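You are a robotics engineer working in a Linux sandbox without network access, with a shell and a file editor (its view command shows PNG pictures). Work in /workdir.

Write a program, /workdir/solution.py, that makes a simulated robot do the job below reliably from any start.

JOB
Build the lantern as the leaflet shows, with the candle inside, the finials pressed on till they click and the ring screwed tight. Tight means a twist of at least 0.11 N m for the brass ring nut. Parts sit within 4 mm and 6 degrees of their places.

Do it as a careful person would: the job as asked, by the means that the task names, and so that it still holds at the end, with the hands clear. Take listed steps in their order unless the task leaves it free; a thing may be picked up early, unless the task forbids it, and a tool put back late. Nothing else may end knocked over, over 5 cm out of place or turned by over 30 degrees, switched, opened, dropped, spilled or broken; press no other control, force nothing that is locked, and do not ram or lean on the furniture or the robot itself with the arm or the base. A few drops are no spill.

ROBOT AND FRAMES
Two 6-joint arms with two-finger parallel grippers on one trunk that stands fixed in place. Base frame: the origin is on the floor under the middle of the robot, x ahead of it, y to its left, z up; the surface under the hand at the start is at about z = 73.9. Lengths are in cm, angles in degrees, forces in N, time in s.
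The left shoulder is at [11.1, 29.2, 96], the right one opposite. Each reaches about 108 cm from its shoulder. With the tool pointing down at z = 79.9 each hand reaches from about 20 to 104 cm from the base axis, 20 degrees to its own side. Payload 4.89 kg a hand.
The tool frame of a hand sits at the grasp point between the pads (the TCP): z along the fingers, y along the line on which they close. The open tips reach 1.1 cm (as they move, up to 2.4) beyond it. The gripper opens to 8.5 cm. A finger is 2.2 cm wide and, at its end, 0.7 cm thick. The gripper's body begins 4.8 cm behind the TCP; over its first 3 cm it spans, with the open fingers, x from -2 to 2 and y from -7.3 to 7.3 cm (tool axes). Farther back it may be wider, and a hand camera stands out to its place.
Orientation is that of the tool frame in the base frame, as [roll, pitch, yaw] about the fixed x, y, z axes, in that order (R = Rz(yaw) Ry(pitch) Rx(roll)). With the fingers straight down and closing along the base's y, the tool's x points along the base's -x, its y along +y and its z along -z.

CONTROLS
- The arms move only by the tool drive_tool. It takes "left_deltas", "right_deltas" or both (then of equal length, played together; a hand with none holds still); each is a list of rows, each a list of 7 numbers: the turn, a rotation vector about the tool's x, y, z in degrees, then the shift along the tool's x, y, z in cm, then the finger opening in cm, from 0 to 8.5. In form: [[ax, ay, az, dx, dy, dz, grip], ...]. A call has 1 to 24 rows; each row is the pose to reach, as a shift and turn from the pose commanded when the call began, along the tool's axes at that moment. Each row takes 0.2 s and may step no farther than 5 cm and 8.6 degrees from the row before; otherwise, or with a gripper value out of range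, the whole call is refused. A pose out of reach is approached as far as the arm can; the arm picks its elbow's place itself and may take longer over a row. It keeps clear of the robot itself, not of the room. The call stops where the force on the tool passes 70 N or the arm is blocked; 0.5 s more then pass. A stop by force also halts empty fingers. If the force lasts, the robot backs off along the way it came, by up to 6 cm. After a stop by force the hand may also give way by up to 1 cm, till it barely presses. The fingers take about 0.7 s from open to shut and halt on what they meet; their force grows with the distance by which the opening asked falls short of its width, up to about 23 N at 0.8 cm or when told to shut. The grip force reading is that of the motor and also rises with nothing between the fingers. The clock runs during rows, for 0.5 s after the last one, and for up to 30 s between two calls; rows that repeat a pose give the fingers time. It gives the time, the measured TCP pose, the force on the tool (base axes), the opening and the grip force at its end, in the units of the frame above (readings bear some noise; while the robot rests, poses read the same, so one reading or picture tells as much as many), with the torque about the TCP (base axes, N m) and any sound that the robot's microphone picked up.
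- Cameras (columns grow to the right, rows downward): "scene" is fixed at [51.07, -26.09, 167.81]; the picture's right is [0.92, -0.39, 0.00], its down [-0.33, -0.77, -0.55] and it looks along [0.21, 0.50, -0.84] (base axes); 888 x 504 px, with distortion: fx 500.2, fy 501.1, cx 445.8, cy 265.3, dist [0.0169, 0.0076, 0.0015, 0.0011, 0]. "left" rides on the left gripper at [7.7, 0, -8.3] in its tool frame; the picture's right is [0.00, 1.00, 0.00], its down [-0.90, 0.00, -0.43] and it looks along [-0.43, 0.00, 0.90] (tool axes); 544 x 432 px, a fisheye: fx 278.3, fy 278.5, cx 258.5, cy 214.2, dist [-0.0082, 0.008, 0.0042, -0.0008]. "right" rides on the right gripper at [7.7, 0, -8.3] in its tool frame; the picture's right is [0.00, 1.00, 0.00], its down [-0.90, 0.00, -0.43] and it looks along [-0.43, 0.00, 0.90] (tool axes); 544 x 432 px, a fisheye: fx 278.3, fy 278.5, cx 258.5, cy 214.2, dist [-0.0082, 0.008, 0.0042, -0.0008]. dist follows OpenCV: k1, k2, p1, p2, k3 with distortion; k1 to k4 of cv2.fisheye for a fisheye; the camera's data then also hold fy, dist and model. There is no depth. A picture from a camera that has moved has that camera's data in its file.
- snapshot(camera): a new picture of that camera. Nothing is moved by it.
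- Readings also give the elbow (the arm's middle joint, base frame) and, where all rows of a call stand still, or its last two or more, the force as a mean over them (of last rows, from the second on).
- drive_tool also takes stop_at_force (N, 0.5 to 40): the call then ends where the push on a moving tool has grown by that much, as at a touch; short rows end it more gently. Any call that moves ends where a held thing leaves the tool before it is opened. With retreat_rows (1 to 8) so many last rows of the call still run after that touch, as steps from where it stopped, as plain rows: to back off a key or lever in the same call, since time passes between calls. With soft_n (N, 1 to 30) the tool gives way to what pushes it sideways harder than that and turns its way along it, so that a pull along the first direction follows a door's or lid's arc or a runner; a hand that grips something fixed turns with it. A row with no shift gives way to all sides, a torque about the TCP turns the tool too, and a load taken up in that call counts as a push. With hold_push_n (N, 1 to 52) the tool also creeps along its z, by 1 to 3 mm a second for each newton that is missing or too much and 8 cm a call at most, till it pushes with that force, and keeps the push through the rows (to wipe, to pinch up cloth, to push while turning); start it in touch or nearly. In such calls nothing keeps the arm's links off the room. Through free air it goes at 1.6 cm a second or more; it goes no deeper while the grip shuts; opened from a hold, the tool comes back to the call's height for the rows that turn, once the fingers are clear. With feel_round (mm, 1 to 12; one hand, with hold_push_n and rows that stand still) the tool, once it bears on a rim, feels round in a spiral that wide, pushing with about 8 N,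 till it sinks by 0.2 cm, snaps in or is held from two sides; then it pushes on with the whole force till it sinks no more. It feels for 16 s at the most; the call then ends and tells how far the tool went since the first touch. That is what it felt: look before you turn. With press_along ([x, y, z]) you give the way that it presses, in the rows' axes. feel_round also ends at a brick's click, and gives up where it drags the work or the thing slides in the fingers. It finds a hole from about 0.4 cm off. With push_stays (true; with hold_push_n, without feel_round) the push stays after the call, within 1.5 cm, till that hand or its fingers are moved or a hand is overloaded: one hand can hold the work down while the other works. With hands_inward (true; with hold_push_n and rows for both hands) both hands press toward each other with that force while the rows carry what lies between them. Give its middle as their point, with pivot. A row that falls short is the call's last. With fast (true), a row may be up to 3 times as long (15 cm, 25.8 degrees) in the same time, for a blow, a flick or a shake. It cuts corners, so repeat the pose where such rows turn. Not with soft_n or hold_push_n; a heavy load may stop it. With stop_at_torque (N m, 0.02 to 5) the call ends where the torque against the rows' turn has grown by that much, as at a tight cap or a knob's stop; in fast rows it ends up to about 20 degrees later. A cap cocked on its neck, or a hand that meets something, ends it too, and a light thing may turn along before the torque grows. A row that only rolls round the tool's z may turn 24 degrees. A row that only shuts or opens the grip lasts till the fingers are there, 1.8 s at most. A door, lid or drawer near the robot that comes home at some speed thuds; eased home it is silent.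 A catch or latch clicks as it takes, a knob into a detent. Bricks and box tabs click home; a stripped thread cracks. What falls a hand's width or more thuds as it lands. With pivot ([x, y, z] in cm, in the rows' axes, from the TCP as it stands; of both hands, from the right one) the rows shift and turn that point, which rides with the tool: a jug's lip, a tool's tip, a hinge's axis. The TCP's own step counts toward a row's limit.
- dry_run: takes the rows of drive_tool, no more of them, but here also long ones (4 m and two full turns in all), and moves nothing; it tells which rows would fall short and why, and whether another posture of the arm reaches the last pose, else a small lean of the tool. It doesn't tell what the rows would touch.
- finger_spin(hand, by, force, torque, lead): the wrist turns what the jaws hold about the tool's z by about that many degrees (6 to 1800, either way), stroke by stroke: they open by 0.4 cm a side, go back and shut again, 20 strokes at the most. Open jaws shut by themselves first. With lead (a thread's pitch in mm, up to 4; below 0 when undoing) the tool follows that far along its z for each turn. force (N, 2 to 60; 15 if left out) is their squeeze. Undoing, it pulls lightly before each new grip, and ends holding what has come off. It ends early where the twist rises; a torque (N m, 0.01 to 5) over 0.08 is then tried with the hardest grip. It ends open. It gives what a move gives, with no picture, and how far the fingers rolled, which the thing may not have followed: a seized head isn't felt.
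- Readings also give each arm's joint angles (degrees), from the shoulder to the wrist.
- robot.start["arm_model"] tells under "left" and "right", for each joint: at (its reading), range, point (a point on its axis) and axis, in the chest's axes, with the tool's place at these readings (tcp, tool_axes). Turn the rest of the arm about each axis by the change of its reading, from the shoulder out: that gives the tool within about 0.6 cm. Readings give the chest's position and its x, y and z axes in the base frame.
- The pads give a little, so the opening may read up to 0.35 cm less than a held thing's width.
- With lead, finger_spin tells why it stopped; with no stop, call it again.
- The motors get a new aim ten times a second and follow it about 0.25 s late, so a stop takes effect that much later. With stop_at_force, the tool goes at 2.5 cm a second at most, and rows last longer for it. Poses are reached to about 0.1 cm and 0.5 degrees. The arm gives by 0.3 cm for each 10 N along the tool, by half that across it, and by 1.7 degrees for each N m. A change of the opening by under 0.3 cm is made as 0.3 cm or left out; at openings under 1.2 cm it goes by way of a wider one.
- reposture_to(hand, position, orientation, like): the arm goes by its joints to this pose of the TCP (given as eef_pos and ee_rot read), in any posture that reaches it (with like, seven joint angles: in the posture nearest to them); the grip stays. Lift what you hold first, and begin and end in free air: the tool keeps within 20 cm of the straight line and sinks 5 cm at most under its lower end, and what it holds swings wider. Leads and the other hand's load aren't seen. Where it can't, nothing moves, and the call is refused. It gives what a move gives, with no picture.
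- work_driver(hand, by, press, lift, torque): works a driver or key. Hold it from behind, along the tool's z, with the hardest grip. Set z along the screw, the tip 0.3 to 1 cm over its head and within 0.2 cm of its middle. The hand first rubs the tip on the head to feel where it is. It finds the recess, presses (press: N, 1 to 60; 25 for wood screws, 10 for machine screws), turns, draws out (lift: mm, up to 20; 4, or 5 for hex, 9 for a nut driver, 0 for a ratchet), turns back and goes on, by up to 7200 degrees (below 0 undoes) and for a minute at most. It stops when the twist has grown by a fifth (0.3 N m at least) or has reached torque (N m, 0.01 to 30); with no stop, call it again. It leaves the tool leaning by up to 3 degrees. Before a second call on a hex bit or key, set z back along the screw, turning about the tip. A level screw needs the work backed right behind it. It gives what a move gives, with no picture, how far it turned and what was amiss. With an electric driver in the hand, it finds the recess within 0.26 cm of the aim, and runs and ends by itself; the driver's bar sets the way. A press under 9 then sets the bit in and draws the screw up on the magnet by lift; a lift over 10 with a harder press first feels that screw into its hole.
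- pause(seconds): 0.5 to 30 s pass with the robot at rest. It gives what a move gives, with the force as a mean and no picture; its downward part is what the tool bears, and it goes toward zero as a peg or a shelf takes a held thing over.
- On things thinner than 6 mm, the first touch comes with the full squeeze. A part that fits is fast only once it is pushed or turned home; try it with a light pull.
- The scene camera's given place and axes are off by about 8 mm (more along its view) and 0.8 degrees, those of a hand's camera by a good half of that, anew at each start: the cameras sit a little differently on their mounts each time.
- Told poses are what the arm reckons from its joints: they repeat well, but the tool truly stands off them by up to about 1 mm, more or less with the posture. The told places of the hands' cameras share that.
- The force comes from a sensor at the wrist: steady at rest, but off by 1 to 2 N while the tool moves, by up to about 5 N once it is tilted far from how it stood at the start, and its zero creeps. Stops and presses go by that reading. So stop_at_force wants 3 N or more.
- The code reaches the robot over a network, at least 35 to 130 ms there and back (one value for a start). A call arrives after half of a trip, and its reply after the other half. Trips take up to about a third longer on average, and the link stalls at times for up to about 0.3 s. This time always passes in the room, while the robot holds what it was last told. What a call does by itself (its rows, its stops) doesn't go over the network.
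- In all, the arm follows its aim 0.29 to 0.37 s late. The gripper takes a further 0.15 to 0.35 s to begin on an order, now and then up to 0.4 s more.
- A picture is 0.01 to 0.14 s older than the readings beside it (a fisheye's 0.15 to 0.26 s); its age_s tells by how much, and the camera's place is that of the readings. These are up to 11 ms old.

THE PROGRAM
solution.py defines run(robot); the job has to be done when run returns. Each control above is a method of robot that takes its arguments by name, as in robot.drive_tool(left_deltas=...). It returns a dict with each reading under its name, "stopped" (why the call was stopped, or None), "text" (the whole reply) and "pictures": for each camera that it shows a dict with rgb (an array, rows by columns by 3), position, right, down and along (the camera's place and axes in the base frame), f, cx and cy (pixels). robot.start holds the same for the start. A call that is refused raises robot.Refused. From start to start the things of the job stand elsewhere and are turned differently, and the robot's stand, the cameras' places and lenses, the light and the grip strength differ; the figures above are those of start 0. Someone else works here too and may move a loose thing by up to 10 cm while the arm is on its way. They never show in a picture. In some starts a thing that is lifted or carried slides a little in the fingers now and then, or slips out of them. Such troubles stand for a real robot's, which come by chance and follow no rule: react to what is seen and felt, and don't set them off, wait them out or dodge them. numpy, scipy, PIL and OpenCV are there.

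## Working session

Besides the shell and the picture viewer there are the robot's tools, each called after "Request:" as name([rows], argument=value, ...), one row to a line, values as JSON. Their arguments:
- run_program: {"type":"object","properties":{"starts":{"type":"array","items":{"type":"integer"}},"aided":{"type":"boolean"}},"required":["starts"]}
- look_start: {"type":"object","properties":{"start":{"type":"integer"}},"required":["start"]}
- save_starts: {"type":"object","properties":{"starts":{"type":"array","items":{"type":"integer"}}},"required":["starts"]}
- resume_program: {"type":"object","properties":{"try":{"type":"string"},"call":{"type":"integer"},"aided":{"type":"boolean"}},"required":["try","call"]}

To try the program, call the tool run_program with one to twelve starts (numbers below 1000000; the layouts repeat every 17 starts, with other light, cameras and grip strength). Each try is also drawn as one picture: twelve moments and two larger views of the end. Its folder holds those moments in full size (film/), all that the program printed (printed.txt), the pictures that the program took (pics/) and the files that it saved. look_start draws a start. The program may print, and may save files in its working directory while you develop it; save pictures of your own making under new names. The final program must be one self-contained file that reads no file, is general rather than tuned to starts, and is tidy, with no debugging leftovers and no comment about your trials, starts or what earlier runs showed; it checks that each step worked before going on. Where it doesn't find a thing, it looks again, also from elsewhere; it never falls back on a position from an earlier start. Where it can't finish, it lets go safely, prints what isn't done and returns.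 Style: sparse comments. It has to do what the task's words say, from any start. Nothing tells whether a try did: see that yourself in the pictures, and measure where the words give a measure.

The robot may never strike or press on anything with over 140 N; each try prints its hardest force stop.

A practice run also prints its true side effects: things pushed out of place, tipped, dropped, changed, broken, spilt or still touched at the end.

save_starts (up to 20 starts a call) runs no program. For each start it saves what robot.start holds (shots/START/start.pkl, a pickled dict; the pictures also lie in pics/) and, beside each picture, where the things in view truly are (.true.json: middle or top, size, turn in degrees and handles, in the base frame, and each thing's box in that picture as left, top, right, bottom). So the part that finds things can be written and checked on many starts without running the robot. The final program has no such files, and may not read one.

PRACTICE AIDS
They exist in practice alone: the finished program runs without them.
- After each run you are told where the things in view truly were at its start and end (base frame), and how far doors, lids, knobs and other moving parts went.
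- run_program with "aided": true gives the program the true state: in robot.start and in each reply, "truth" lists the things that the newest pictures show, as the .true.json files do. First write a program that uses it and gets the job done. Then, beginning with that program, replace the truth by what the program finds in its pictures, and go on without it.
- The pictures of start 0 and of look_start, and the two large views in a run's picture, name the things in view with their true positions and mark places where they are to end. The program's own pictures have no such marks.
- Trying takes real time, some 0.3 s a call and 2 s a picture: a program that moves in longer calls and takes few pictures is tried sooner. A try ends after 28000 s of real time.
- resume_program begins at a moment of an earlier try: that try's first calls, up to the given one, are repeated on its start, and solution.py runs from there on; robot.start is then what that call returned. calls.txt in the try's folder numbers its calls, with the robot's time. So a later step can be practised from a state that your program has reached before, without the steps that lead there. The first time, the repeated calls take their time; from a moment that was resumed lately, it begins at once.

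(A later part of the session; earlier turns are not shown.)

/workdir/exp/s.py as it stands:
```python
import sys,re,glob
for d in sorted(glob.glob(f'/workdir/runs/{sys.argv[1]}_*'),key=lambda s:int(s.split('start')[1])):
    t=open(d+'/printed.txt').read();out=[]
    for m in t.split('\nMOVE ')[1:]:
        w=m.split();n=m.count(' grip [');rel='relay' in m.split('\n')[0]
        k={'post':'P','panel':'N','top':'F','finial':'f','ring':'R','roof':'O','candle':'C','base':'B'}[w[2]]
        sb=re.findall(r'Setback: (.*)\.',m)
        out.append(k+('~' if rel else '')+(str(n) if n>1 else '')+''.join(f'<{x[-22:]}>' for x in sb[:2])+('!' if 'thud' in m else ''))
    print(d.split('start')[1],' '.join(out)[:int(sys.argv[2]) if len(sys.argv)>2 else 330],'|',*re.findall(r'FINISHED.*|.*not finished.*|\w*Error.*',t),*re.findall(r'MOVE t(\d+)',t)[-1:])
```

```bash
cd /workdir && wc -l src/*.py && cat src/i_build.py
```

```text
  241 src/a_geometry.py
  145 src/b_arm.py
   94 src/c_parts.py
  239 src/d_vision.py
  208 src/e_chart.py
   98 src/f_plan.py
  261 src/g_moves.py
  241 src/h_scout.py
  351 src/i_build.py
 1878 total


# ---------------------------------------------------------------- building

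BEARERS = {FRAME: POST, FINIAL: FRAME, ROOF: FRAME, RING: ROOF}
PECKS = [radius * np.array([np.cos(a), np.sin(a)]) for radius, count in ((0, 2), (0.13, 4), (0.26, 8))
         for a in (np.arange(count) / count + 0.25) * 2 * np.pi]
# A panel finds its grooves one corner after the other, then sways to shake itself in.
THREADING = [shift(x, y, z) @ turn(y=tilt) for x, y, z, tilt in (
    (0, 0, 1, 6), (-0.45, 0, 0.8, 6), (-0.45, 0, 0.4, 6), (-0.45, 0, 0, 6), (-0.45, 0, 0, 6), (0, 0, 0, 6),
    (0.45, 0, 0, 6), (0.45, 0, 0, 6), (0.45, 0, -0.4, 3), (0.45, 0, -0.8, 0), (0, 0, -1, 0), (0, 0.2, -1, 0),
    (0, 0.45, -1, 0), (0, 0.45, -1, 0), (0, 0.15, -1, 0), (0, -0.15, -1, 0), (0, -0.45, -1, 0), (0, -0.45, -1, 0),
    (0, 0, -1, 0), (0, 0, -1.5, 0))]
TIGHT = 0.21  # N m
PITCH = 1.2  # mm


class Builder(Scout):
    def __init__(self, robot):
        super().__init__(robot)
        self.origin = self.grasp = None
        self.fastened, self.pressed = [], []

    def check_group(self, view, group):
        """Measures the lantern or a rack with all that it holds."""
        play, others = Play(group, [0.5, 0.5, 0.05, 0, 0, 3]), self.bench.near(group[0].centre, 20)
        if max(fit([view], [thing for thing in group if thing in others], [play], others, (8, 5, 3, 2))) < 0.5:
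            raise Lost(f"the {group[0].kind.name} is not where it was")

    def check_place(self, view, part):
        """Measures a loose part from close by."""
        spot = Spot([view], part.centre, self.bench.near(part.centre, 15, part))
        racks = [group for group in self.bench.groups() if part in group[1:]]
        if racks:
            self.check_group(view, racks[0])
            fit([view], [part], [Play([part], [0.15, 0.15, 0, 0.5, 0.5, 4], part.pose)], spot.others)
            merit = 1
        else:
            place = shift(*part.centre[:2], self.bench.table.height)
            rivals = [pose for rest in range(3) for pose in resting(FINIAL, rest, place)] if part.kind is FINIAL else []
            guesses = [Thing(part.kind, pose) for pose in [part.pose] + rivals]
            merits = [spot.settle(guess) - 0.06 * (guess is not guesses[0]) - 0.08 * guess.upset for guess in guesses]
            merit, part.pose = max(merits), guesses[np.argmax(merits)].pose
        if merit < 0.3 or spot.shows_gone(part):
            raise Lost(f"the {part.kind.name} is not where it was")

    def check_grip(self, view, hand):
        """Measures how the part sits in the fingers, where it may have slid."""
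        move, tool = self.load[hand], self.tool(hand)
        part, downs = move.part, -np.array([self.grasp[2, :3], tool[2, :3]])
        as_taken, long = inv(self.grasp) @ self.origin, part.kind in RACKS.values()
        part.pose = tool @ as_taken
        others = self.bench.near(part.centre, 10, part)
        edges = Edges(view, part, others)

        def merit(slide):
            part.pose = tool @ shift(*slide @ downs) @ as_taken
            return support([edges]) - 0.1 * min(abs(slide).sum(), 1)

        steps = np.arange(-0.5, 2.8 if long else 1.5, 0.1)
        merit(max(np.array(list(itertools.product(steps, steps if angle(*downs) > 20 else [0]))), key=merit))
        play = Play([part], [0.1, 0.06, 0.1] + ([5, 5, 5] if part.kind is FINIAL else [0.5, 1.0, 0.5]), tool @ shift(z=1.8))
        if fit([view], [part], [play], others, (3, 2, 2) if part.kind is POST else (6, 4, 3, 2))[0] < 0.1:
            raise Failed(f"the {part.kind.name} sits askew in the fingers")
        self.load[hand] = move._replace(grip=inv(part.pose) @ tool)

    def check_seat(self, view, seat):
        """Measures the lantern or rack and, by the parts that bear it, a seat in it."""
        group = min(self.bench.groups(), key=lambda group: group[0].distance(np.r_[seat.pose[:2, 3], group[0].centre[2]]))
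        self.check_group(view, group + [seat])
        bearers = [part for part in group if part.kind is BEARERS.get(seat.kind) and norm((part.centre - seat.centre)[:2]) < 7]
        if bearers:
            fit([view], bearers, [Play(bearers + [seat], [0.07, 0.07, 0, 0, 0, 0.7])], self.bench.near(seat.centre, 20), (3, 2))

    def feel_grip(self, view, hand, seat):
        """A picture leaves open how far off a held finial is; setting its rim on the pin tells."""
        move = self.load[hand]
        sight, target = unit(move.part.centre - view.eye), seat @ move.grip @ shift(y=0.65)
        self.line(hand, shift(z=1.0) @ target, 1.0, rest=1)
        early = self.lower(hand, target, 0.7, 0.22, 4)
        if early > -0.6:
            slide = -early * np.r_[sight[:2] * sight[2] / (sight[2] ** 2 + 0.2), 1]
            self.load[hand] = move._replace(grip=move.grip @ shift(*-slide @ target[:3, :3]))

    def holds(self, hand):
        return hand in self.load and self.width(hand) > 0.3

    def rise(self, hand, height):
        """Goes straight up, gently at first, as far as the arm reaches."""
        poses = np.array([shift(z=z) @ self.tool(hand) for z in height * np.linspace(0, 1, 3 + int(height))[1:] ** 1.5])
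        if len(poses := poses[np.isfinite(joints_for(hand, poses)[:, 0])]):
            self.drive(hand, poses)

    def lower(self, hand, target, depth, step, force):
        """Goes down toward a depth under the target till something bears; tells how far above the target that is."""
        self.line(hand, shift(z=-depth) @ target, step, stop_at_force=force)
        return self.tool(hand)[2, 3] - target[2, 3]

    def let_go(self, hand, opening, height=HOVER):
        self.jaws(hand, opening)
        self.load.pop(hand, None)
        self.rise(hand, height)

    def pick(self, move):
        """Takes the part, unless it lies so differently that the move has to be planned anew."""
        hand, part, hold = move.hand, move.part, move.hold
        part.pose = part.pose @ move.twin
        self.grip[hand] = hold.opening
        for _ in range(4):
            planned = part.pose @ move.grip
            self.go(hand, shift(z=HOVER) @ planned)
            self.check_place(self.snap(hand), part)
            grasp = part.pose @ move.grip
            distance, swing = gap(planned, grasp)
            if distance < 0.5 and swing < 5:
                break
            q = joints_for(hand, np.array([grasp, shift(z=HOVER) @ grasp]))
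            if swing > 40 or Space(hand, self.bench.table, self.bench.clutter(part)).room(q, hold.boxes).min() < 0:
                return False
        self.line(hand, shift(z=HOVER - 1) @ grasp)
        self.line(hand, grasp, 0.5, rest=1, stop_at_force=6)
        if gap(self.tool(hand), grasp)[0] > 0.3 or abs(self.jaws(hand, 0) - hold.width) > 0.2 + min(hold.width / 6, 0.35):
            self.let_go(hand, hold.opening)
            raise Failed(f"the fingers missed the {part.kind.name}")
        self.load[hand], self.origin, self.grasp = move, part.pose, grasp
        self.rise(hand, HOVER)
        return True

    def put(self, move):
        hand, part, kind = move.hand, move.part, move.part.kind
        if move.seats and kind is RING:
            move = move._replace(goal=wound_back(hand, move.goal @ move.grip) @ inv(move.grip))
        self.go(hand, shift(z=kind.fit + 2.5 if move.seats else HOVER) @ move.goal @ move.grip)
        if not self.holds(hand):
            raise Dropped(f"the {kind.name} slipped out of the fingers")
        if move.seats:
            self.insert(move, kind.fit - kind.proud)
            part.pose = shift(z=-kind.proud) @ part.pose
            if kind is RING:
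                self.screw(hand, part)
        elif any(gap(slot, move.goal)[0] < 1 for slot in self.bench.free_slots(kind, part)):
            self.insert(move, 2.0 if kind is PANEL else kind.fit)
        else:
            drop = STANDING_DROP * (kind is RING and move.goal[2, 3] > self.bench.table.height + 1 and move.goal[2, 2] > 0.9)
            self.line(hand, shift(z=HOVER - 1.5) @ move.goal @ move.grip)
            self.lower(hand, move.goal @ move.grip, drop + 0.3, 0.3, 4)
            part.pose = shift(z=-drop) @ move.goal
        self.let_go(hand, move.hold.opening, 7)
        if move.seats:
            if part not in self.fastened:
                self.confirm(hand, part)
            self.bench.built.append(part)

    def insert(self, move, entry):
        """Lowers the held part into a seat, trying around it where the part catches."""
        hand, kind = move.hand, move.part.kind
        seat, (overshoot, lead_in) = Thing(kind, move.goal), (0.1, 0.12) if kind is FINIAL else (0.3, 0.45)
        for offset in PECKS:
            view = self.snap(hand)
            self.check_grip(view, hand)
            self.check_seat(view, seat)
            if kind is FINIAL:
                self.feel_grip(view, hand, shift(z=entry) @ seat.pose)
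            aim, grip = seat.pose @ shift(*offset), self.load[hand].grip
            threading = kind is PANEL and move.seats
            self.line(hand, aim @ shift(z=entry + 0.9 + threading) @ grip, 1.0, rest=1)
            if threading and self.drive(hand, aim @ shift(z=entry) @ THREADING @ grip, stop_at_force=4):
                self.rise(hand, 2.5)
                continue
            short = self.lower(hand, aim @ grip, overshoot, 0.5 if threading else 0.22, 4)
            for force in (7, 10):
                if 0.2 < short < entry - lead_in:
                    short = self.lower(hand, aim @ grip, overshoot, 0.5, force)
            if short < np.clip(entry - 0.45, 0.25, 0.9):
                move.part.pose = aim
                return
            self.rise(hand, max(entry + 1.5 - short, 1))
        raise Failed(f"the {kind.name} does not go in")

    def confirm(self, hand, part):
        """Sees that the part has stayed in its seat."""
        views, others = [self.snap(hand)], self.bench.near(part.centre, 10, part)
        if not seated(views, part, others):
            views = self.circle(part.centre, 26, 3, upright=35)
            if not seated(views, part, others):
                raise Lost(f"the {part.kind.name} has not stayed in its seat")

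    def roll(self, hand, degrees, step, **options):
        steps = np.linspace(0, degrees, 2 + int(abs(degrees) / step))
        return self.drive(hand, self.tool(hand) @ turns(2, np.r_[steps[1] / 3, steps[1:]]), **options)

    def screw(self, hand, ring):
        """Runs the held ring down its stud in half turns, pressing so that the lantern stays put."""
        start, slack = self.tool(hand), self.read(hand, "torque")[2]

        def rolled():
            return (turn_of(inv(start) @ self.tool(hand))[2] + 20) % 360 - 20

        def gets_tight():
            self.roll(hand, 2, 1, rest=2, hold_push_n=14)
            return self.read(hand, "torque")[2] - slack > TIGHT

        for strokes in range(50):
            if rolled() > 175:
                regrip = placed(start @ turn(z=rolled() - 180), np.r_[start[:2, 3], self.tool(hand)[2, 3]])
                self.jaws(hand, 5.0)
                self.roll(hand, -180, 22)
                self.line(hand, regrip)
                slack = self.read(hand, "torque")[2]
                if abs(self.jaws(hand, 0) - self.load[hand].hold.width) > 0.3:
                    raise Lost("the ring has come off its stud")
            elif self.roll(hand, 180 - rolled(), 9, hold_push_n=10, stop_at_torque=0.07) and any(gets_tight() for _ in range(25)):
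                break
        else:
            raise Failed("the ring does not get tight")
        if strokes < 8:
            self.call("finger_spin", hand=hand, by=-1080, lead=-PITCH)
            raise Failed("the ring went on askew")
        self.roll(hand, -4, 1, hold_push_n=3)  # back to the middle of the roof's play
        ring.pose = ring.pose @ turn(z=-rolled())
        self.fastened.append(ring)

    def press(self, finial):
        """Pushes a finial home with the end of a finger."""
        poses = aimed(leanings((0, 8, 16), 30, 15), [0, 0.35, fingertip(0)], apply(finial.pose, [0, 0, 2.7]))
        options = []
        for hand in HANDS:
            q, above = joints_for(hand, poses), joints_for(hand, shift(z=3) @ poses)
            cost = effort(above, self.joints(hand)) + strain(above) + angle(poses[:, :3, 2], -UP) + 3 * (hand in self.parked)
            best = Space(hand, self.bench.table, self.bench.clutter(finial)).best(q, cost, fingers(0, 0).boxes)
            options += [(cost[k], hand, k) for k in itertools.islice(best, 1)]
        if not options:
            raise Failed("a finial can't be reached from above")
        _, hand, best = min(options)
        self.grip[hand], self.heard, aim = 0, "", Thing(FINIAL, poses[best])
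        self.go(hand, shift(z=3) @ aim.pose)
        self.check_seat(self.snap(hand), aim)
        self.line(hand, shift(z=1.5) @ aim.pose)
        level = self.lower(hand, aim.pose, 0.4, 0.2, 5)
        for force in (15, 26, 38, 50) if level < 0.75 else ():
            if "snap" not in self.heard:
                self.drive(hand, [self.tool(hand)], rest=5, hold_push_n=force)
        borne = abs(self.tool(hand)[2, 3] - aim.pose[2, 3] + 0.15) < 0.25
        self.rise(hand, 3)
        if "snap" not in self.heard and not (borne and finial in self.pressed):
            self.pressed.append(finial)
            raise Failed("a finial did not click")
        self.fastened.append(finial)

    def transfer(self, move):
        if np.isinf(move.cost):
            raise Failed(f"no grip reaches the {move.part.kind.name}")
        try:
            if self.pick(move):
                self.put(move)
        except Failed as trouble:
            print(f"Setback: {trouble}.")
            if not isinstance(trouble, (Lost, Dropped)):
                bench.shunned.append(move)
            if self.load or not isinstance(trouble, Blocked):
                self.recover(move)

    def recover(self, move):
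        """Frees the hand and looks at what has changed."""
        hand, bench = move.hand, self.bench
        if self.holds(hand):
            with contextlib.suppress(Dropped):
                self.put_back(hand)
        place = move.part.centre
        if hand in self.load:
            place = self.tool(hand)[:3, 3]
            self.let_go(hand, move.hold.opening, 8)
        views = self.circle(np.r_[place[:2], bench.table.height + 2], 36, 4, upright=24)
        if move.part is not bench.base:
            bench.strike(move.part)
        track(bench, views)
        self.search(views, [move.part.kind, bench.step()])

    def put_back(self, hand):
        move = self.load[hand]
        self.rise(hand, 3)
        grip = move.grip if self.bench.free_slots(move.part.kind) else inv(self.origin) @ self.grasp
        self.put(move._replace(goal=self.origin, grip=grip, seats=False))

    def free_hands(self):
        for hand in HANDS:
            if self.holds(hand):
                with contextlib.suppress(Failed):
                    self.put_back(hand)
            if self.holds(hand):
                with contextlib.suppress(Failed):
                    self.lower(hand, self.tool(hand), self.tool(hand)[2, 3] - self.bench.table.height, 0.4, 4)
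            if hand in self.load:
                self.let_go(hand, self.load[hand].hold.opening, 8)

    def undone(self):
        tasks = [f"{len(self.bench.seats(kind))} x {kind.name} to place" for kind in STEPS if self.bench.seats(kind)]
        return tasks + [f"a {part.kind.name} to fasten" for part in self.unfastened()]

    def unfastened(self):
        return [part for part in self.bench.built if part.kind.proud and part not in self.fastened]

    def advance(self, site):
        """Does the next thing that is left to do."""
        bench = self.bench
        if self.unfastened():
            self.press(self.unfastened()[0])
        elif not bench.built and (move := bench.next_clearing(site)):
            self.transfer(move)
        else:
            self.transfer(bench.next_move(bench.step()))

    def build(self):
        self.survey()
        site, patience, unsure = self.bench.best_site(), 110, False
        while self.undone() and patience > 0:
            patience -= 1
            try:
                if unsure:
                    self.review()
                    site, unsure = site if self.bench.built else self.bench.best_site(), False
                else:
                    self.advance(site)
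            except Failed as trouble:
                print(f"Setback: {trouble}.")
                patience, unsure = patience - 10, True
                self.free_hands()
        self.park(*HANDS)
        if self.undone():
            print("Not done:", ", ".join(self.undone()))


def seated(views, part, others):
    probe = Thing(part.kind, part.pose)
    merit, = fit(views, [probe], [Play([probe], [0.15, 0.15, 0.15, 1, 1, 3])], others, (5, 3, 2))
    distance, swing = gap(probe.pose, part.pose)
    return merit > 0.4 and distance < 0.45 and swing < 8


def wound_back(hand, tool):
    """The tool rolled back so far that the wrist has more than a half turn ahead."""
    rolls = tool @ turns(2, np.arange(0.0, 360, 5))
    q = joints_for(hand, rolls)[:, 5]
    return rolls[np.nanargmin(abs(q * np.sign(np.nanmedian(np.diff(q))) + 110))]


def run(robot):
    try:
        Builder(robot).build()
    except Failed as trouble:
        print(f"The lantern is not finished: {trouble}.")
```

```bash
cd /workdir && python exp/s.py 035 200; for s in 18 24 27; do echo == $s; tail -n 12 runs/035_start$s/printed.txt | cut -c1-220; done
```

```text
18 C P P<forced drop><s askew in the fingers> P<ped out of the fingers> P P14<he post does not go in> | NameError: name 'bench' is not defined. Did you mean: 'self.bench'? 410
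19 C P P P P<forced drop><s askew in the fingers> P~ P~ P N N N N<forced drop> N F<ped out of the fingers> F f f~ f f~ f f f~ f O<forced drop><e brought to its place> | FINISHED ['1 x roof to place', '1 x ring nut to place'] 1853.2 984
20 R~ B~ C P<forced drop> P P P P N N N N F<forced drop><e brought to its place> | FINISHED ['1 x top frame to place', '4 x finial to place', '1 x roof to place', '1 x ring nut to place'] 1078.8 493
21 B~ C P P P<forced drop> P2<se is not where it was> P6<e brought to its place><e brought to its place> | FINISHED ['1 x post to place', '4 x panel to place', '1 x top frame to place', '4 x finial to place', '1 x roof to place', '1 x ring nut to place'] 1290.8 447
23 F~ B~ C P P P<forced drop><s askew in the fingers> P P~ P N<forced drop> N N N N F f f f~ f<forced drop> f f~ f O R~ R | FINISHED [] 1283.5 1053
24 B~ C<forced drop> C~ C P4 P P P N N<et there: out of reach> | NameError: name 'bench' is not defined. Did you mean: 'self.bench'? 379
25 B~<se is not where it was> B~ C P<forced drop> P P P<e brought to its place><e brought to its place> | FINISHED ['1 x post to place', '4 x panel to place', '1 x top frame to place', '4 x finial to place', '1 x roof to place', '1 x ring nut to place'] 953.3 313
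27 F~ B~<ingers missed the base> | NameError: name 'bench' is not defined. Did you mean: 'self.bench'? 140
== 18
  File "solution.py", line 1850, in build
    self.advance(site)
    ~~~~~~~~~~~~^^^^^^
  File "solution.py", line 1838, in advance
    self.transfer(bench.next_move(bench.step()))
    ~~~~~~~~~~~~~^^^^^^^^^^^^^^^^^^^^^^^^^^^^^^^
  File "solution.py", line 1786, in transfer
    bench.shunned.append(move)
    ^^^^^
NameError: name 'bench' is not defined. Did you mean: 'self.bench'?
END cpu 62
                                                                                                                                                                                                                            
== 24
  File "solution.py", line 1850, in build
    self.advance(site)
    ~~~~~~~~~~~~^^^^^^
  File "solution.py", line 1838, in advance
    self.transfer(bench.next_move(bench.step()))
    ~~~~~~~~~~~~~^^^^^^^^^^^^^^^^^^^^^^^^^^^^^^^
  File "solution.py", line 1786, in transfer
    bench.shunned.append(move)
    ^^^^^
NameError: name 'bench' is not defined. Did you mean: 'self.bench'?
END cpu 52
                                                                                                                                                                                                                            
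== 27
  File "solution.py", line 1850, in build
    self.advance(site)
    ~~~~~~~~~~~~^^^^^^
  File "solution.py", line 1836, in advance
    self.transfer(move)
    ~~~~~~~~~~~~~^^^^^^
  File "solution.py", line 1786, in transfer
    bench.shunned.append(move)
    ^^^^^
NameError: name 'bench' is not defined. Did you mean: 'self.bench'?
END cpu 44
                                                                                                                                                                                                                            
```

```bash
cd /workdir && sed -i 's/^                bench.shunned.append(move)/                self.bench.shunned.append(move)/' src/i_build.py && cat src/f_plan.py src/g_moves.py
```

```text
# ---------------------------------------------------------------- planning

LENS = np.array([7.7, 0.0, -8.3])
BERTH = 1.6


def leanings(tilts, around, yaws):
    """Tool orientations that lean from straight down."""
    ways = [(tilt, way) for tilt in tilts for way in (range(0, 360, around) if tilt else [0])]
    return np.vstack([turn(z=way) @ turn(y=tilt) @ turns(2, np.arange(0.0, 360, yaws) - way) @ DOWN
                      for tilt, way in ways])


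LEANINGS = leanings((0, 15, 30, 45, 60), 30, 30)


def aimed(orientations, point, target):
    """The tool poses that bring a point of the tool to the target."""
    poses = orientations.copy()
    poses[..., :3, 3] = target - orientations[..., :3, :3] @ point
    return poses


def effort(a, b):
    """Roughly the seconds that a move between two postures takes."""
    return norm((a - b) / [16, 22, 36, 60, 38, 40])


class Blocked(Failed):
    """The arm has no way to a pose."""


class Space:
    """Where one hand may go."""

    def __init__(self, hand, table, clutter):
        self.hand, self.floor = hand, table.height + 0.06
        self.close = table.boxes(-1.0) + clutter.at(np.eye(4), 0.1)
        self.wide = table.boxes(BERTH) + clutter.at(np.eye(4), BERTH)

    def room(self, q, carried, wide=False):
        """Clearance for a stack of postures; carried are the boxes of fingers and load in the tool's frame."""
        room, good = np.full(len(q), -9.0), np.flatnonzero(~np.isnan(q[:, 0]))
        for part in np.array_split(good, len(good) // 400 + 1) if len(good) else ():
            body, own = arm_boxes(self.hand, q[part])
            body = body + carried.at(tool_at(self.hand, q[part]))
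            lowest = (body.poses[..., 2, 3] - (abs(body.poses[..., 2, :3]) * body.halves).sum(-1) - body.pads).min(1)
            clear = body.clearance(self.wide if wide else self.close, 1.0)
            room[part] = np.where(lowest > self.floor, np.minimum(own, clear), np.minimum(clear, -1))
        return room

    def best(self, q, cost, carried, wide=True):
        """Indices of the free postures, the cheapest first."""
        order = np.argsort(cost)[:np.isfinite(cost).sum()]
        for first in range(0, len(order), 60):
            part = order[first:first + 60]
            yield from part[self.room(q[part], carried, wide) >= 0]

    def raised(self, q):
        """Postures above this one, drawn toward the shoulder where the arm is too short."""
        tool = tool_at(self.hand, q)
        inward = unit((MIRROR[self.hand][:3, :3] @ SHOULDER - tool[:3, 3]) * [1, 1, 0])
        yield q
        for height in (4, 9, 15, 22, 30):
            tries = joints_for(self.hand, np.array([shift(*UP * height + inward * d) @ tool for d in range(0, 24, 2)]))
            yield from tries[abs(tries[:, 5] - q[5]) < 60][:1]

    def route(self, start, goal, carried):
        ends = np.array([start, goal])
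        tight, places = self.room(ends, carried, True), tool_at(self.hand, ends)[:, :3, 3]

        def free(a, b):
            q = np.linspace(a, b, 3 + int(14 * effort(a, b)))
            away = norm(tool_at(self.hand, q)[:, None, :3, 3] - places)
            return (self.room(q, carried, True) > np.minimum(tight + 0.15 * away, 0).min(1) - 0.3).all()

        nodes = [start, goal, *list(self.raised(start))[1:], *list(self.raised(goal))[1:]]
        chance, known = np.random.default_rng(0), {}
        for extra in (0, 8, 20, 40):
            for share in chance.random(extra):
                pan, *_, roll = start + share * (goal - start)
                nodes.append(np.array([pan, 15, 85, 110, 90, roll * 0.9]) + chance.uniform(-1, 1, 6) * [20, 25, 20, 30, 30, 15])
            cost = effort(np.array(nodes)[:, None], np.array(nodes)) + 0.4
            while True:
                for (i, j), passable in known.items():
                    cost[i, j] = cost[j, i] = cost[i, j] * passable
                before = dijkstra(cost, indices=1, return_predecessors=True)[1]
                if before[0] < 0:
                    break
                path = [0]
                while path[-1] != 1:
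                    path.append(before[path[-1]])
                legs = [leg for leg in zip(path, path[1:]) if leg not in known]
                if all(known.setdefault((i, j), free(nodes[i], nodes[j])) for i, j in legs):
                    return [nodes[i] for i in path]
        raise Blocked(f"no free way for the {self.hand} arm")


class Hold:
    """Grips at one place of a part: tool poses in its frame, tilted about the line on which the fingers close.

    A pad entry tells where the place lies on the pads: off their middle, and behind their ends."""

    def __init__(self, kind, place, yaws, width, opening, tilts, pads, cost=0.0, seats=True):
        self.width, self.opening, self.seats = width, opening, seats
        self.boxes = fingers(width, opening).boxes
        grips = list(itertools.product(yaws, tilts, pads + [(-off, depth) for off, depth in pads if off]))
        poses = np.array([place @ turn(z=yaw) @ DOWN @ turn(y=tilt) @ shift(off, 0, depth - fingertip(width))
                          for yaw, tilt, (off, depth) in grips])
        costs = np.array([cost + 0.4 / min(depth, 1.1 - abs(off)) + 0.2 / depth for _, _, (off, depth) in grips])
        palm = HAND_BODY + Boxes.around([block(2.0, 7.3, (-9.3, -4.8))], 0.3)
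        free = palm.at(poses).clearance(kind.shape.boxes) > 0
        free &= [fingers(width + 0.7, opening).distance(apply(inv(T), kind.shape.corners)).min() > 0 for T in poses]
        self.poses, self.costs = poses[free], costs[free]


def fan(limit, step):
    return np.arange(-limit, limit + 1, step)


def lying(kind, height):
    """A level frame on the axis of a lying part, its y across it."""
    return placed(inv(kind.rests[1]) @ turn(z=90), UP * height)


HOLDS = {
    BASE: [Hold(BASE, shift(0, -3.96, 1.85), (0, 180), 4.5, 6.2, fan(30, 10), [(0, 0.6), (0.5, 0.4)])],
    CANDLE: [Hold(CANDLE, shift(z=2.8), [0], 3.8, 5.8, fan(75, 15), [(0, 1.1), (0.2, 0.7)])],
    POST: [Hold(POST, shift(z=11), (0, 90, 180, 270), 2.2, 3.8, fan(90, 10), [(0, 1.6), (0, 0.9), (0.4, 0.6)]),
           *[Hold(POST, shift(z=z), (0, 90, 180, 270), 2.2, 3.8, fan(150, 15), [(0, 0.8)], 1, False) for z in (2.4, 5.3, 8.2)],
           Hold(POST, shift(z=13.7), (0, 90, 180, 270), 0.8, 1.8, fan(105, 15), [(0, 0.7)], 2, False),
           Hold(POST, shift(z=0.1), (0, 90, 180, 270), 1.2, 2.2, fan(180, 15), [(0, 0.7)], 2, False)],
    PANEL: [Hold(PANEL, shift(z=8.9), [0], 0.6, 2.2, fan(40, 8), [(0, 1.5), (0, 0.8)]),
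            *[Hold(PANEL, shift(2.4, 0, z), (0, 180), 0.6, 2.2, fan(180, 20), [(0, 0.8)], 1, False) for z in (1.5, 5.5, 9)],
            *[Hold(PANEL, shift(z=z), [90], 7.4, 8.5, fan(140, 10), [(0, 0.8), (0, 0.22), (0.9, 0.13)], 1, False)
              for z in (2, 4.5, 7, 9.5)]],
    FRAME: [Hold(FRAME, shift(0, 4.46, 0.5), (0, 180), 3.1, 5.0, fan(24, 8), [(0, 0.38), (0.4, 0.28), (0.7, 0.22)])],
    FINIAL: [Hold(FINIAL, shift(z=1.25), [0], 2.1, 3.4, fan(136, 8), [(0, 0.85), (0.3, 0.6), (0.33, 0.48)]),
             Hold(FINIAL, lying(FINIAL, 1.15), (-25, 25, 155, 205), 2.3, 3.6, fan(48, 12), [(0, 0.9), (0.6, 0.6)], 1, False),
             Hold(FINIAL, lying(FINIAL, 1.15), (-55, 55, 125, 235), 2.5, 3.8, fan(48, 12), [(0, 0.9), (0.6, 0.6)], 2, False)],
    ROOF: [Hold(ROOF, shift(z=4.4), [0], 2.4, 4.4, fan(30, 10), [(0, 0.7)]),
           Hold(ROOF, shift(z=4.4), [0], 2.4, 4.4, fan(96, 8), [(0.4, 0.7), (0.5, 0.35)], 1),
           *[Hold(ROOF, shift(x, 0, 0.95), [0], 6.8, 8.5, fan(150, 15), [(0, 0.8), (0.5, 0.6)], 1, False) for x in (-1, 1)]],
    RING: [Hold(RING, shift(z=3.6), [0], 0.55, 3.0, [0], [(0, 1.6)]),
           Hold(RING, lying(RING, 0.1), (0, 180), 2.3, 4.4, fan(45, 9), [(0, 0.9), (0, 0.42), (0.15, 0.55)], 0, False),
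           Hold(RING, lying(RING, 0.1), (-25, 25, 155, 205), 2.3, 3.6, fan(45, 9), [(0.15, 0.55), (0.6, 0.7)], 2, False)],
}
LANTERN = Boxes.around([block(7.2, 7.2, (0, 2.4)), block(6, 6, (0, 17))])
HOVER = 5.0
STANDING_DROP = 1.4  # the fingers reach below the ring's foot while they stand it up
Move = collections.namedtuple("Move", "cost part hand hold grip twin goal seats")


def strain(q):
    """A cost for postures near the ends of the joints' ranges."""
    slack = np.minimum(q - JOINT_LOW, JOINT_HIGH - q) / [10, 10, 16, 15, 25, 15]
    return np.nan_to_num((np.maximum(1 - slack, 0) ** 2).sum(-1) * 2, nan=np.inf)


class Stop:
    """A pose of a part on its way, with the cost and the best twin for each grip of each hand there."""

    def __init__(self, spaces, kind, pose, seat=False):
        self.pose, self.lift = pose, kind.fit + 2.5 if seat else HOVER
        self.grips, costs, twins = [], [], []
        for space, hold in itertools.product(spaces, HOLDS[kind]):
            tools = pose @ kind.twins @ hold.poses[:, None]
            lean, skew = angle(tools[..., :3, 2], -UP), abs(tools[..., 2, 1])
            cost = np.where((lean < 105) & (skew < 0.3) & (hold.seats or not seat), lean / 40 + 8 * skew, np.inf)
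            if seat:
                cost += np.maximum(-tools[..., 2, 0], 0) ** 2 * 7
            for height in (0, self.lift, *np.arange(1.5, self.lift - 1, 2.5)):
                live = np.isfinite(cost)
                q = joints_for(space.hand, shift(z=height) @ tools[live])
                room = space.room(q, hold.boxes)
                cost[live] += np.where(room > (0 if seat else -0.5), (room < 0) * (2 - 10 * room), np.inf)
                if height in (0, self.lift):
                    cost[live] += strain(q) / 2 + np.maximum(1 - room, 0) ** 2
            self.grips += [(space.hand, hold, grip) for grip in hold.poses]
            costs.append(cost.min(1) + hold.costs / 2)
            twins.append(kind.twins[cost.argmin(1)])
        self.costs, self.twins = np.hstack(costs), np.vstack(twins)


class Bench:
    """What stands where on the table, and how to get a part from one place to another."""

    def __init__(self, table, things):
        self.table, self.things, self.built = table, things, []
        self.shunned = []

    def all(self, *kinds):
        return [thing for thing in self.things if thing.kind in kinds]

    def loose(self, *kinds):
        return [thing for thing in self.all(*kinds) if thing not in self.built]

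    @property
    def base(self):
        return self.all(BASE)[0]

    def missing(self):
        return [kind for kind in (BASE, *STEPS) if len(self.all(kind)) < max(len(kind.seats), 1)]

    def near(self, place, reach, but=None):
        return [thing for thing in self.things if thing is not but and thing.distance(place) < reach]

    def groups(self):
        """The base and the racks, each with what it holds."""
        racks = [[rack] + [part for part in self.loose(RACKS[rack.kind]) if gap(rack.pose @ rack.kind.seats, part.pose)[0].min() < 1]
                 for rack in self.all(*RACKS)]
        return [[self.base, *self.built], *racks]

    def free_slots(self, kind, but=None):
        slots = [rack.pose @ slot for rack in self.all(*RACKS) if RACKS[rack.kind] is kind for slot in rack.kind.seats]
        return [slot for slot in slots if all(gap(slot, part.pose)[0] > 2 for part in self.all(kind) if part is not but)]

    def clutter(self, *but):
        """The room that things take; before they are found, all the room that they might."""
        x, y = self.table.half
        if len(self.things) <= len(but):
            return Boxes.around([block(x, y, (0, 17)), block((35 - x, x), y, (0, 27))]).at(self.table.pose)
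        return functools.reduce(Boxes.__add__, [thing.boxes for thing in self.things if thing not in but])

    def seats(self, kind):
        """The empty seats for a kind, the farthest first."""
        empty = [seat for seat in kind.seats
                 if all(gap(self.base.pose @ seat, part.pose)[0] > 2 for part in self.built if part.kind is kind)]
        return sorted(empty, key=lambda seat: -(self.base.pose @ seat)[0, 3])

    def step(self):
        """The kind of part that is due."""
        return next((kind for kind in STEPS if self.seats(kind)), None)

    def strike(self, thing):
        self.things, self.built = ([other for other in things if other is not thing] for things in (self.things, self.built))

    def free_places(self, part, avoid=None):
        """Roomy places on the table within easy reach, the best first."""
        places, fixed = self.table.grid(2.0), self.clutter(part) + LANTERN.at(self.base.pose if avoid is None else avoid, 4)
        size = np.ptp(part.kind.shape.corners, axis=0).max() * 0.6
        room = Boxes.around([block(0, 0, (0, 20))], size).at(places).clearance(fixed, 12.0)
        inset, reach = self.table.inset(places[:, :3, 3]) - size, np.array([span(hand, places) for hand in HANDS])
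        cost = 12 / np.maximum(room, 0.1) + 12 / np.clip(inset, 0.1, 12) + np.maximum(reach.min(0) - 78, 0) / 3
        cost += Boxes.around([block(0, 0, (40, 40))]).at(places).clearance(self.table.boxes(), 35.0) / -6
        cost[(room < 1.5) | (inset < 2)] = np.inf
        for stretch in (np.maximum(reach.max(0) - 84, 0) / 3, gap(places, part.pose)[0] / 15) * 2:
            best = np.argmin(cost + stretch)
            if np.isfinite(cost[best]):
                yield places[best]
                cost[gap(places, places[best])[0] < 7] = np.inf

    def layovers(self, part):
        """Batches of poses in which a part can be put down to take it anew."""
        yield [slot @ T for slot in self.free_slots(part.kind, part) for T in (QUARTERS if part.kind is POST else AS_IS)]
        for place in self.free_places(part):
            yield set_down(part, place)

    def plan(self, part, goals, seat=False, direct=False):
        """The first move on the cheapest way of a part to one of the goals."""
        spaces = [Space(hand, self.table, self.clutter(part)) for hand in HANDS]
        stops = [Stop(spaces, part.kind, part.pose)] + [Stop(spaces, part.kind, goal, seat) for goal in goals]
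        extra = [sum(3.0 * (hand == move.hand and hold is move.hold and gap(grip, move.grip)[1] < 16)
                     for move in self.shunned) for hand, hold, grip in stops[0].grips]
        for tried, batch in enumerate(itertools.chain([[]], [] if direct else self.layovers(part))):
            stops += [Stop(spaces, part.kind, pose) for pose in batch]
            costs = np.array([stop.costs for stop in stops])
            legs = costs[:, None] + costs + extra + 3
            total, before = dijkstra(legs.min(-1), indices=0, return_predecessors=True)
            end = 1 + total[1:len(goals) + 1].argmin()
            if total[end] < 11 + 4 * tried or np.isinf(costs[0].min() + costs[1:len(goals) + 1].min()):
                break
        cost = total[end]
        while before[end] > 0:
            end = before[end]
        way = legs[0, end].argmin()
        (hand, hold, grip), twin = stops[0].grips[way], stops[0].twins[way]
        return Move(cost, part, hand, hold, grip, twin, stops[end].pose @ stops[end].twins[way], seat and end <= len(goals))

    def next_move(self, kind):
        """The next move toward filling a seat of this kind."""
        for seat in self.seats(kind):
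            goals = [shift(z=kind.proud) @ self.base.pose @ seat]
            for part in sorted(self.loose(kind), key=lambda part: self.plan(part, goals, True, direct=True).cost):
                if np.isfinite((move := self.plan(part, goals, True)).cost):
                    return move
        raise Failed(f"no {kind.name} is found that can be brought to its place")

    def in_the_way(self, site):
        """Parts that could not be taken with the lantern at the site."""
        def shut_in(part):
            spaces = [Space(hand, self.table, LANTERN.at(site, 0.7)) for hand in HANDS]
            return (part.boxes.at(AS_IS).clearance(LANTERN.at(site)) < min(gap(site, self.base.pose)[0], 1.5)
                    or Stop(spaces, part.kind, part.pose).costs.min() > 3)

        return [part for part in self.loose(CANDLE, FRAME, FINIAL, ROOF, RING)
                if gap(site, part.pose)[0] < 24 and shut_in(part)]

    def next_clearing(self, site):
        """The next move toward having the base at the site with room around it, if any is left."""
        for part in self.in_the_way(site):
            return self.plan(part, [pose for place in self.free_places(part, site) for pose in set_down(part, place)])
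        if gap(site, self.base.pose)[0] > 1:
            return self.plan(self.base, [site])

    def rehearse(self, site):
        """The cost of the whole job with the base at the site."""
        twin, cost = Bench(self.table, [Thing(thing.kind, thing.pose) for thing in self.things]), 0
        while cost < 60 and (move := twin.next_clearing(site)):
            cost, move.part.pose = cost + move.cost + 4, move.goal
        for kind in STEPS:
            for seat in twin.seats(kind)[:len(twin.loose(kind))]:
                goal, part = twin.base.pose @ seat, max(twin.loose(kind), key=lambda part: part.pose[0, 3])
                cost, part.pose = cost + min(twin.plan(part, [shift(z=kind.proud) @ goal], True).cost, 60), goal
                twin.built.append(part)
        return cost

    def best_site(self):
        sites = (self.table.grid(2.0)[:, None] @ turns(2, np.arange(0, 90, 22.5))).reshape(-1, 4, 4)
        corners = sites[:, None, :3, :3] @ block(7.2, 7.2, 0)[..., None] + sites[:, None, :3, 3:]
        sites = sites[self.table.inset(corners[..., 0]).min(1) > 3]
        cost = 30 / self.table.inset(sites[:, :3, 3])
        for kind, easy in ((PANEL, 80), (POST, 84)):
            for part in self.loose(kind):
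                cost += (np.maximum(span(min(HANDS, key=lambda hand: span(hand, part.pose)), sites) - easy, 0) / 5) ** 2
        for thing in self.things:
            room = LANTERN.at(sites).clearance(thing.boxes, 8.0)
            if thing.kind in (LEAFLET, *RACKS):
                cost += np.where(room > 2, 12 / np.maximum(room, 2), np.inf)
            elif thing.kind is not BASE:
                cost += 5 * (room < 1.5) + (8 - np.maximum(room, 0)) / 4
        trials = [self.base.pose]
        for _ in range(4):
            trials.append(sites[cost.argmin()])
            distance, swing = gap(sites, trials[-1])
            cost += 20 * np.exp(-(distance / 7) ** 2) * (abs(wrap(swing, 90)) < 30)
        return min(trials, key=self.rehearse)


def span(hand, poses):
    return norm((poses[..., :3, 3] - MIRROR[hand][:3, :3] @ SHOULDER)[..., :2])


def resting(kind, rest, place):
    """Poses in which a thing rests about a place on the table."""
    yaws = np.arange(0, 360 if rest else 360 / len(kind.twins), 45.0 if rest or kind is RING else 30.0)
    return list(place @ turns(2, yaws) @ shift(*-apply(kind.rests[rest], kind.shape.centre)[:2]) @ kind.rests[rest])


def set_down(part, place):
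    """Poses in which a part may be put down: standing, or lying if it does now."""
    kind = part.kind
    poses = [] if kind in RACKS.values() else resting(kind, 0, place @ shift(z=STANDING_DROP * (kind is RING)))
    for rest in range(1, len(kind.rests) if part.pose[2, 2] < 0.8 else 0):
        if rest == 1 or kind is POST:
            poses += resting(kind, rest, place)
    return poses
```

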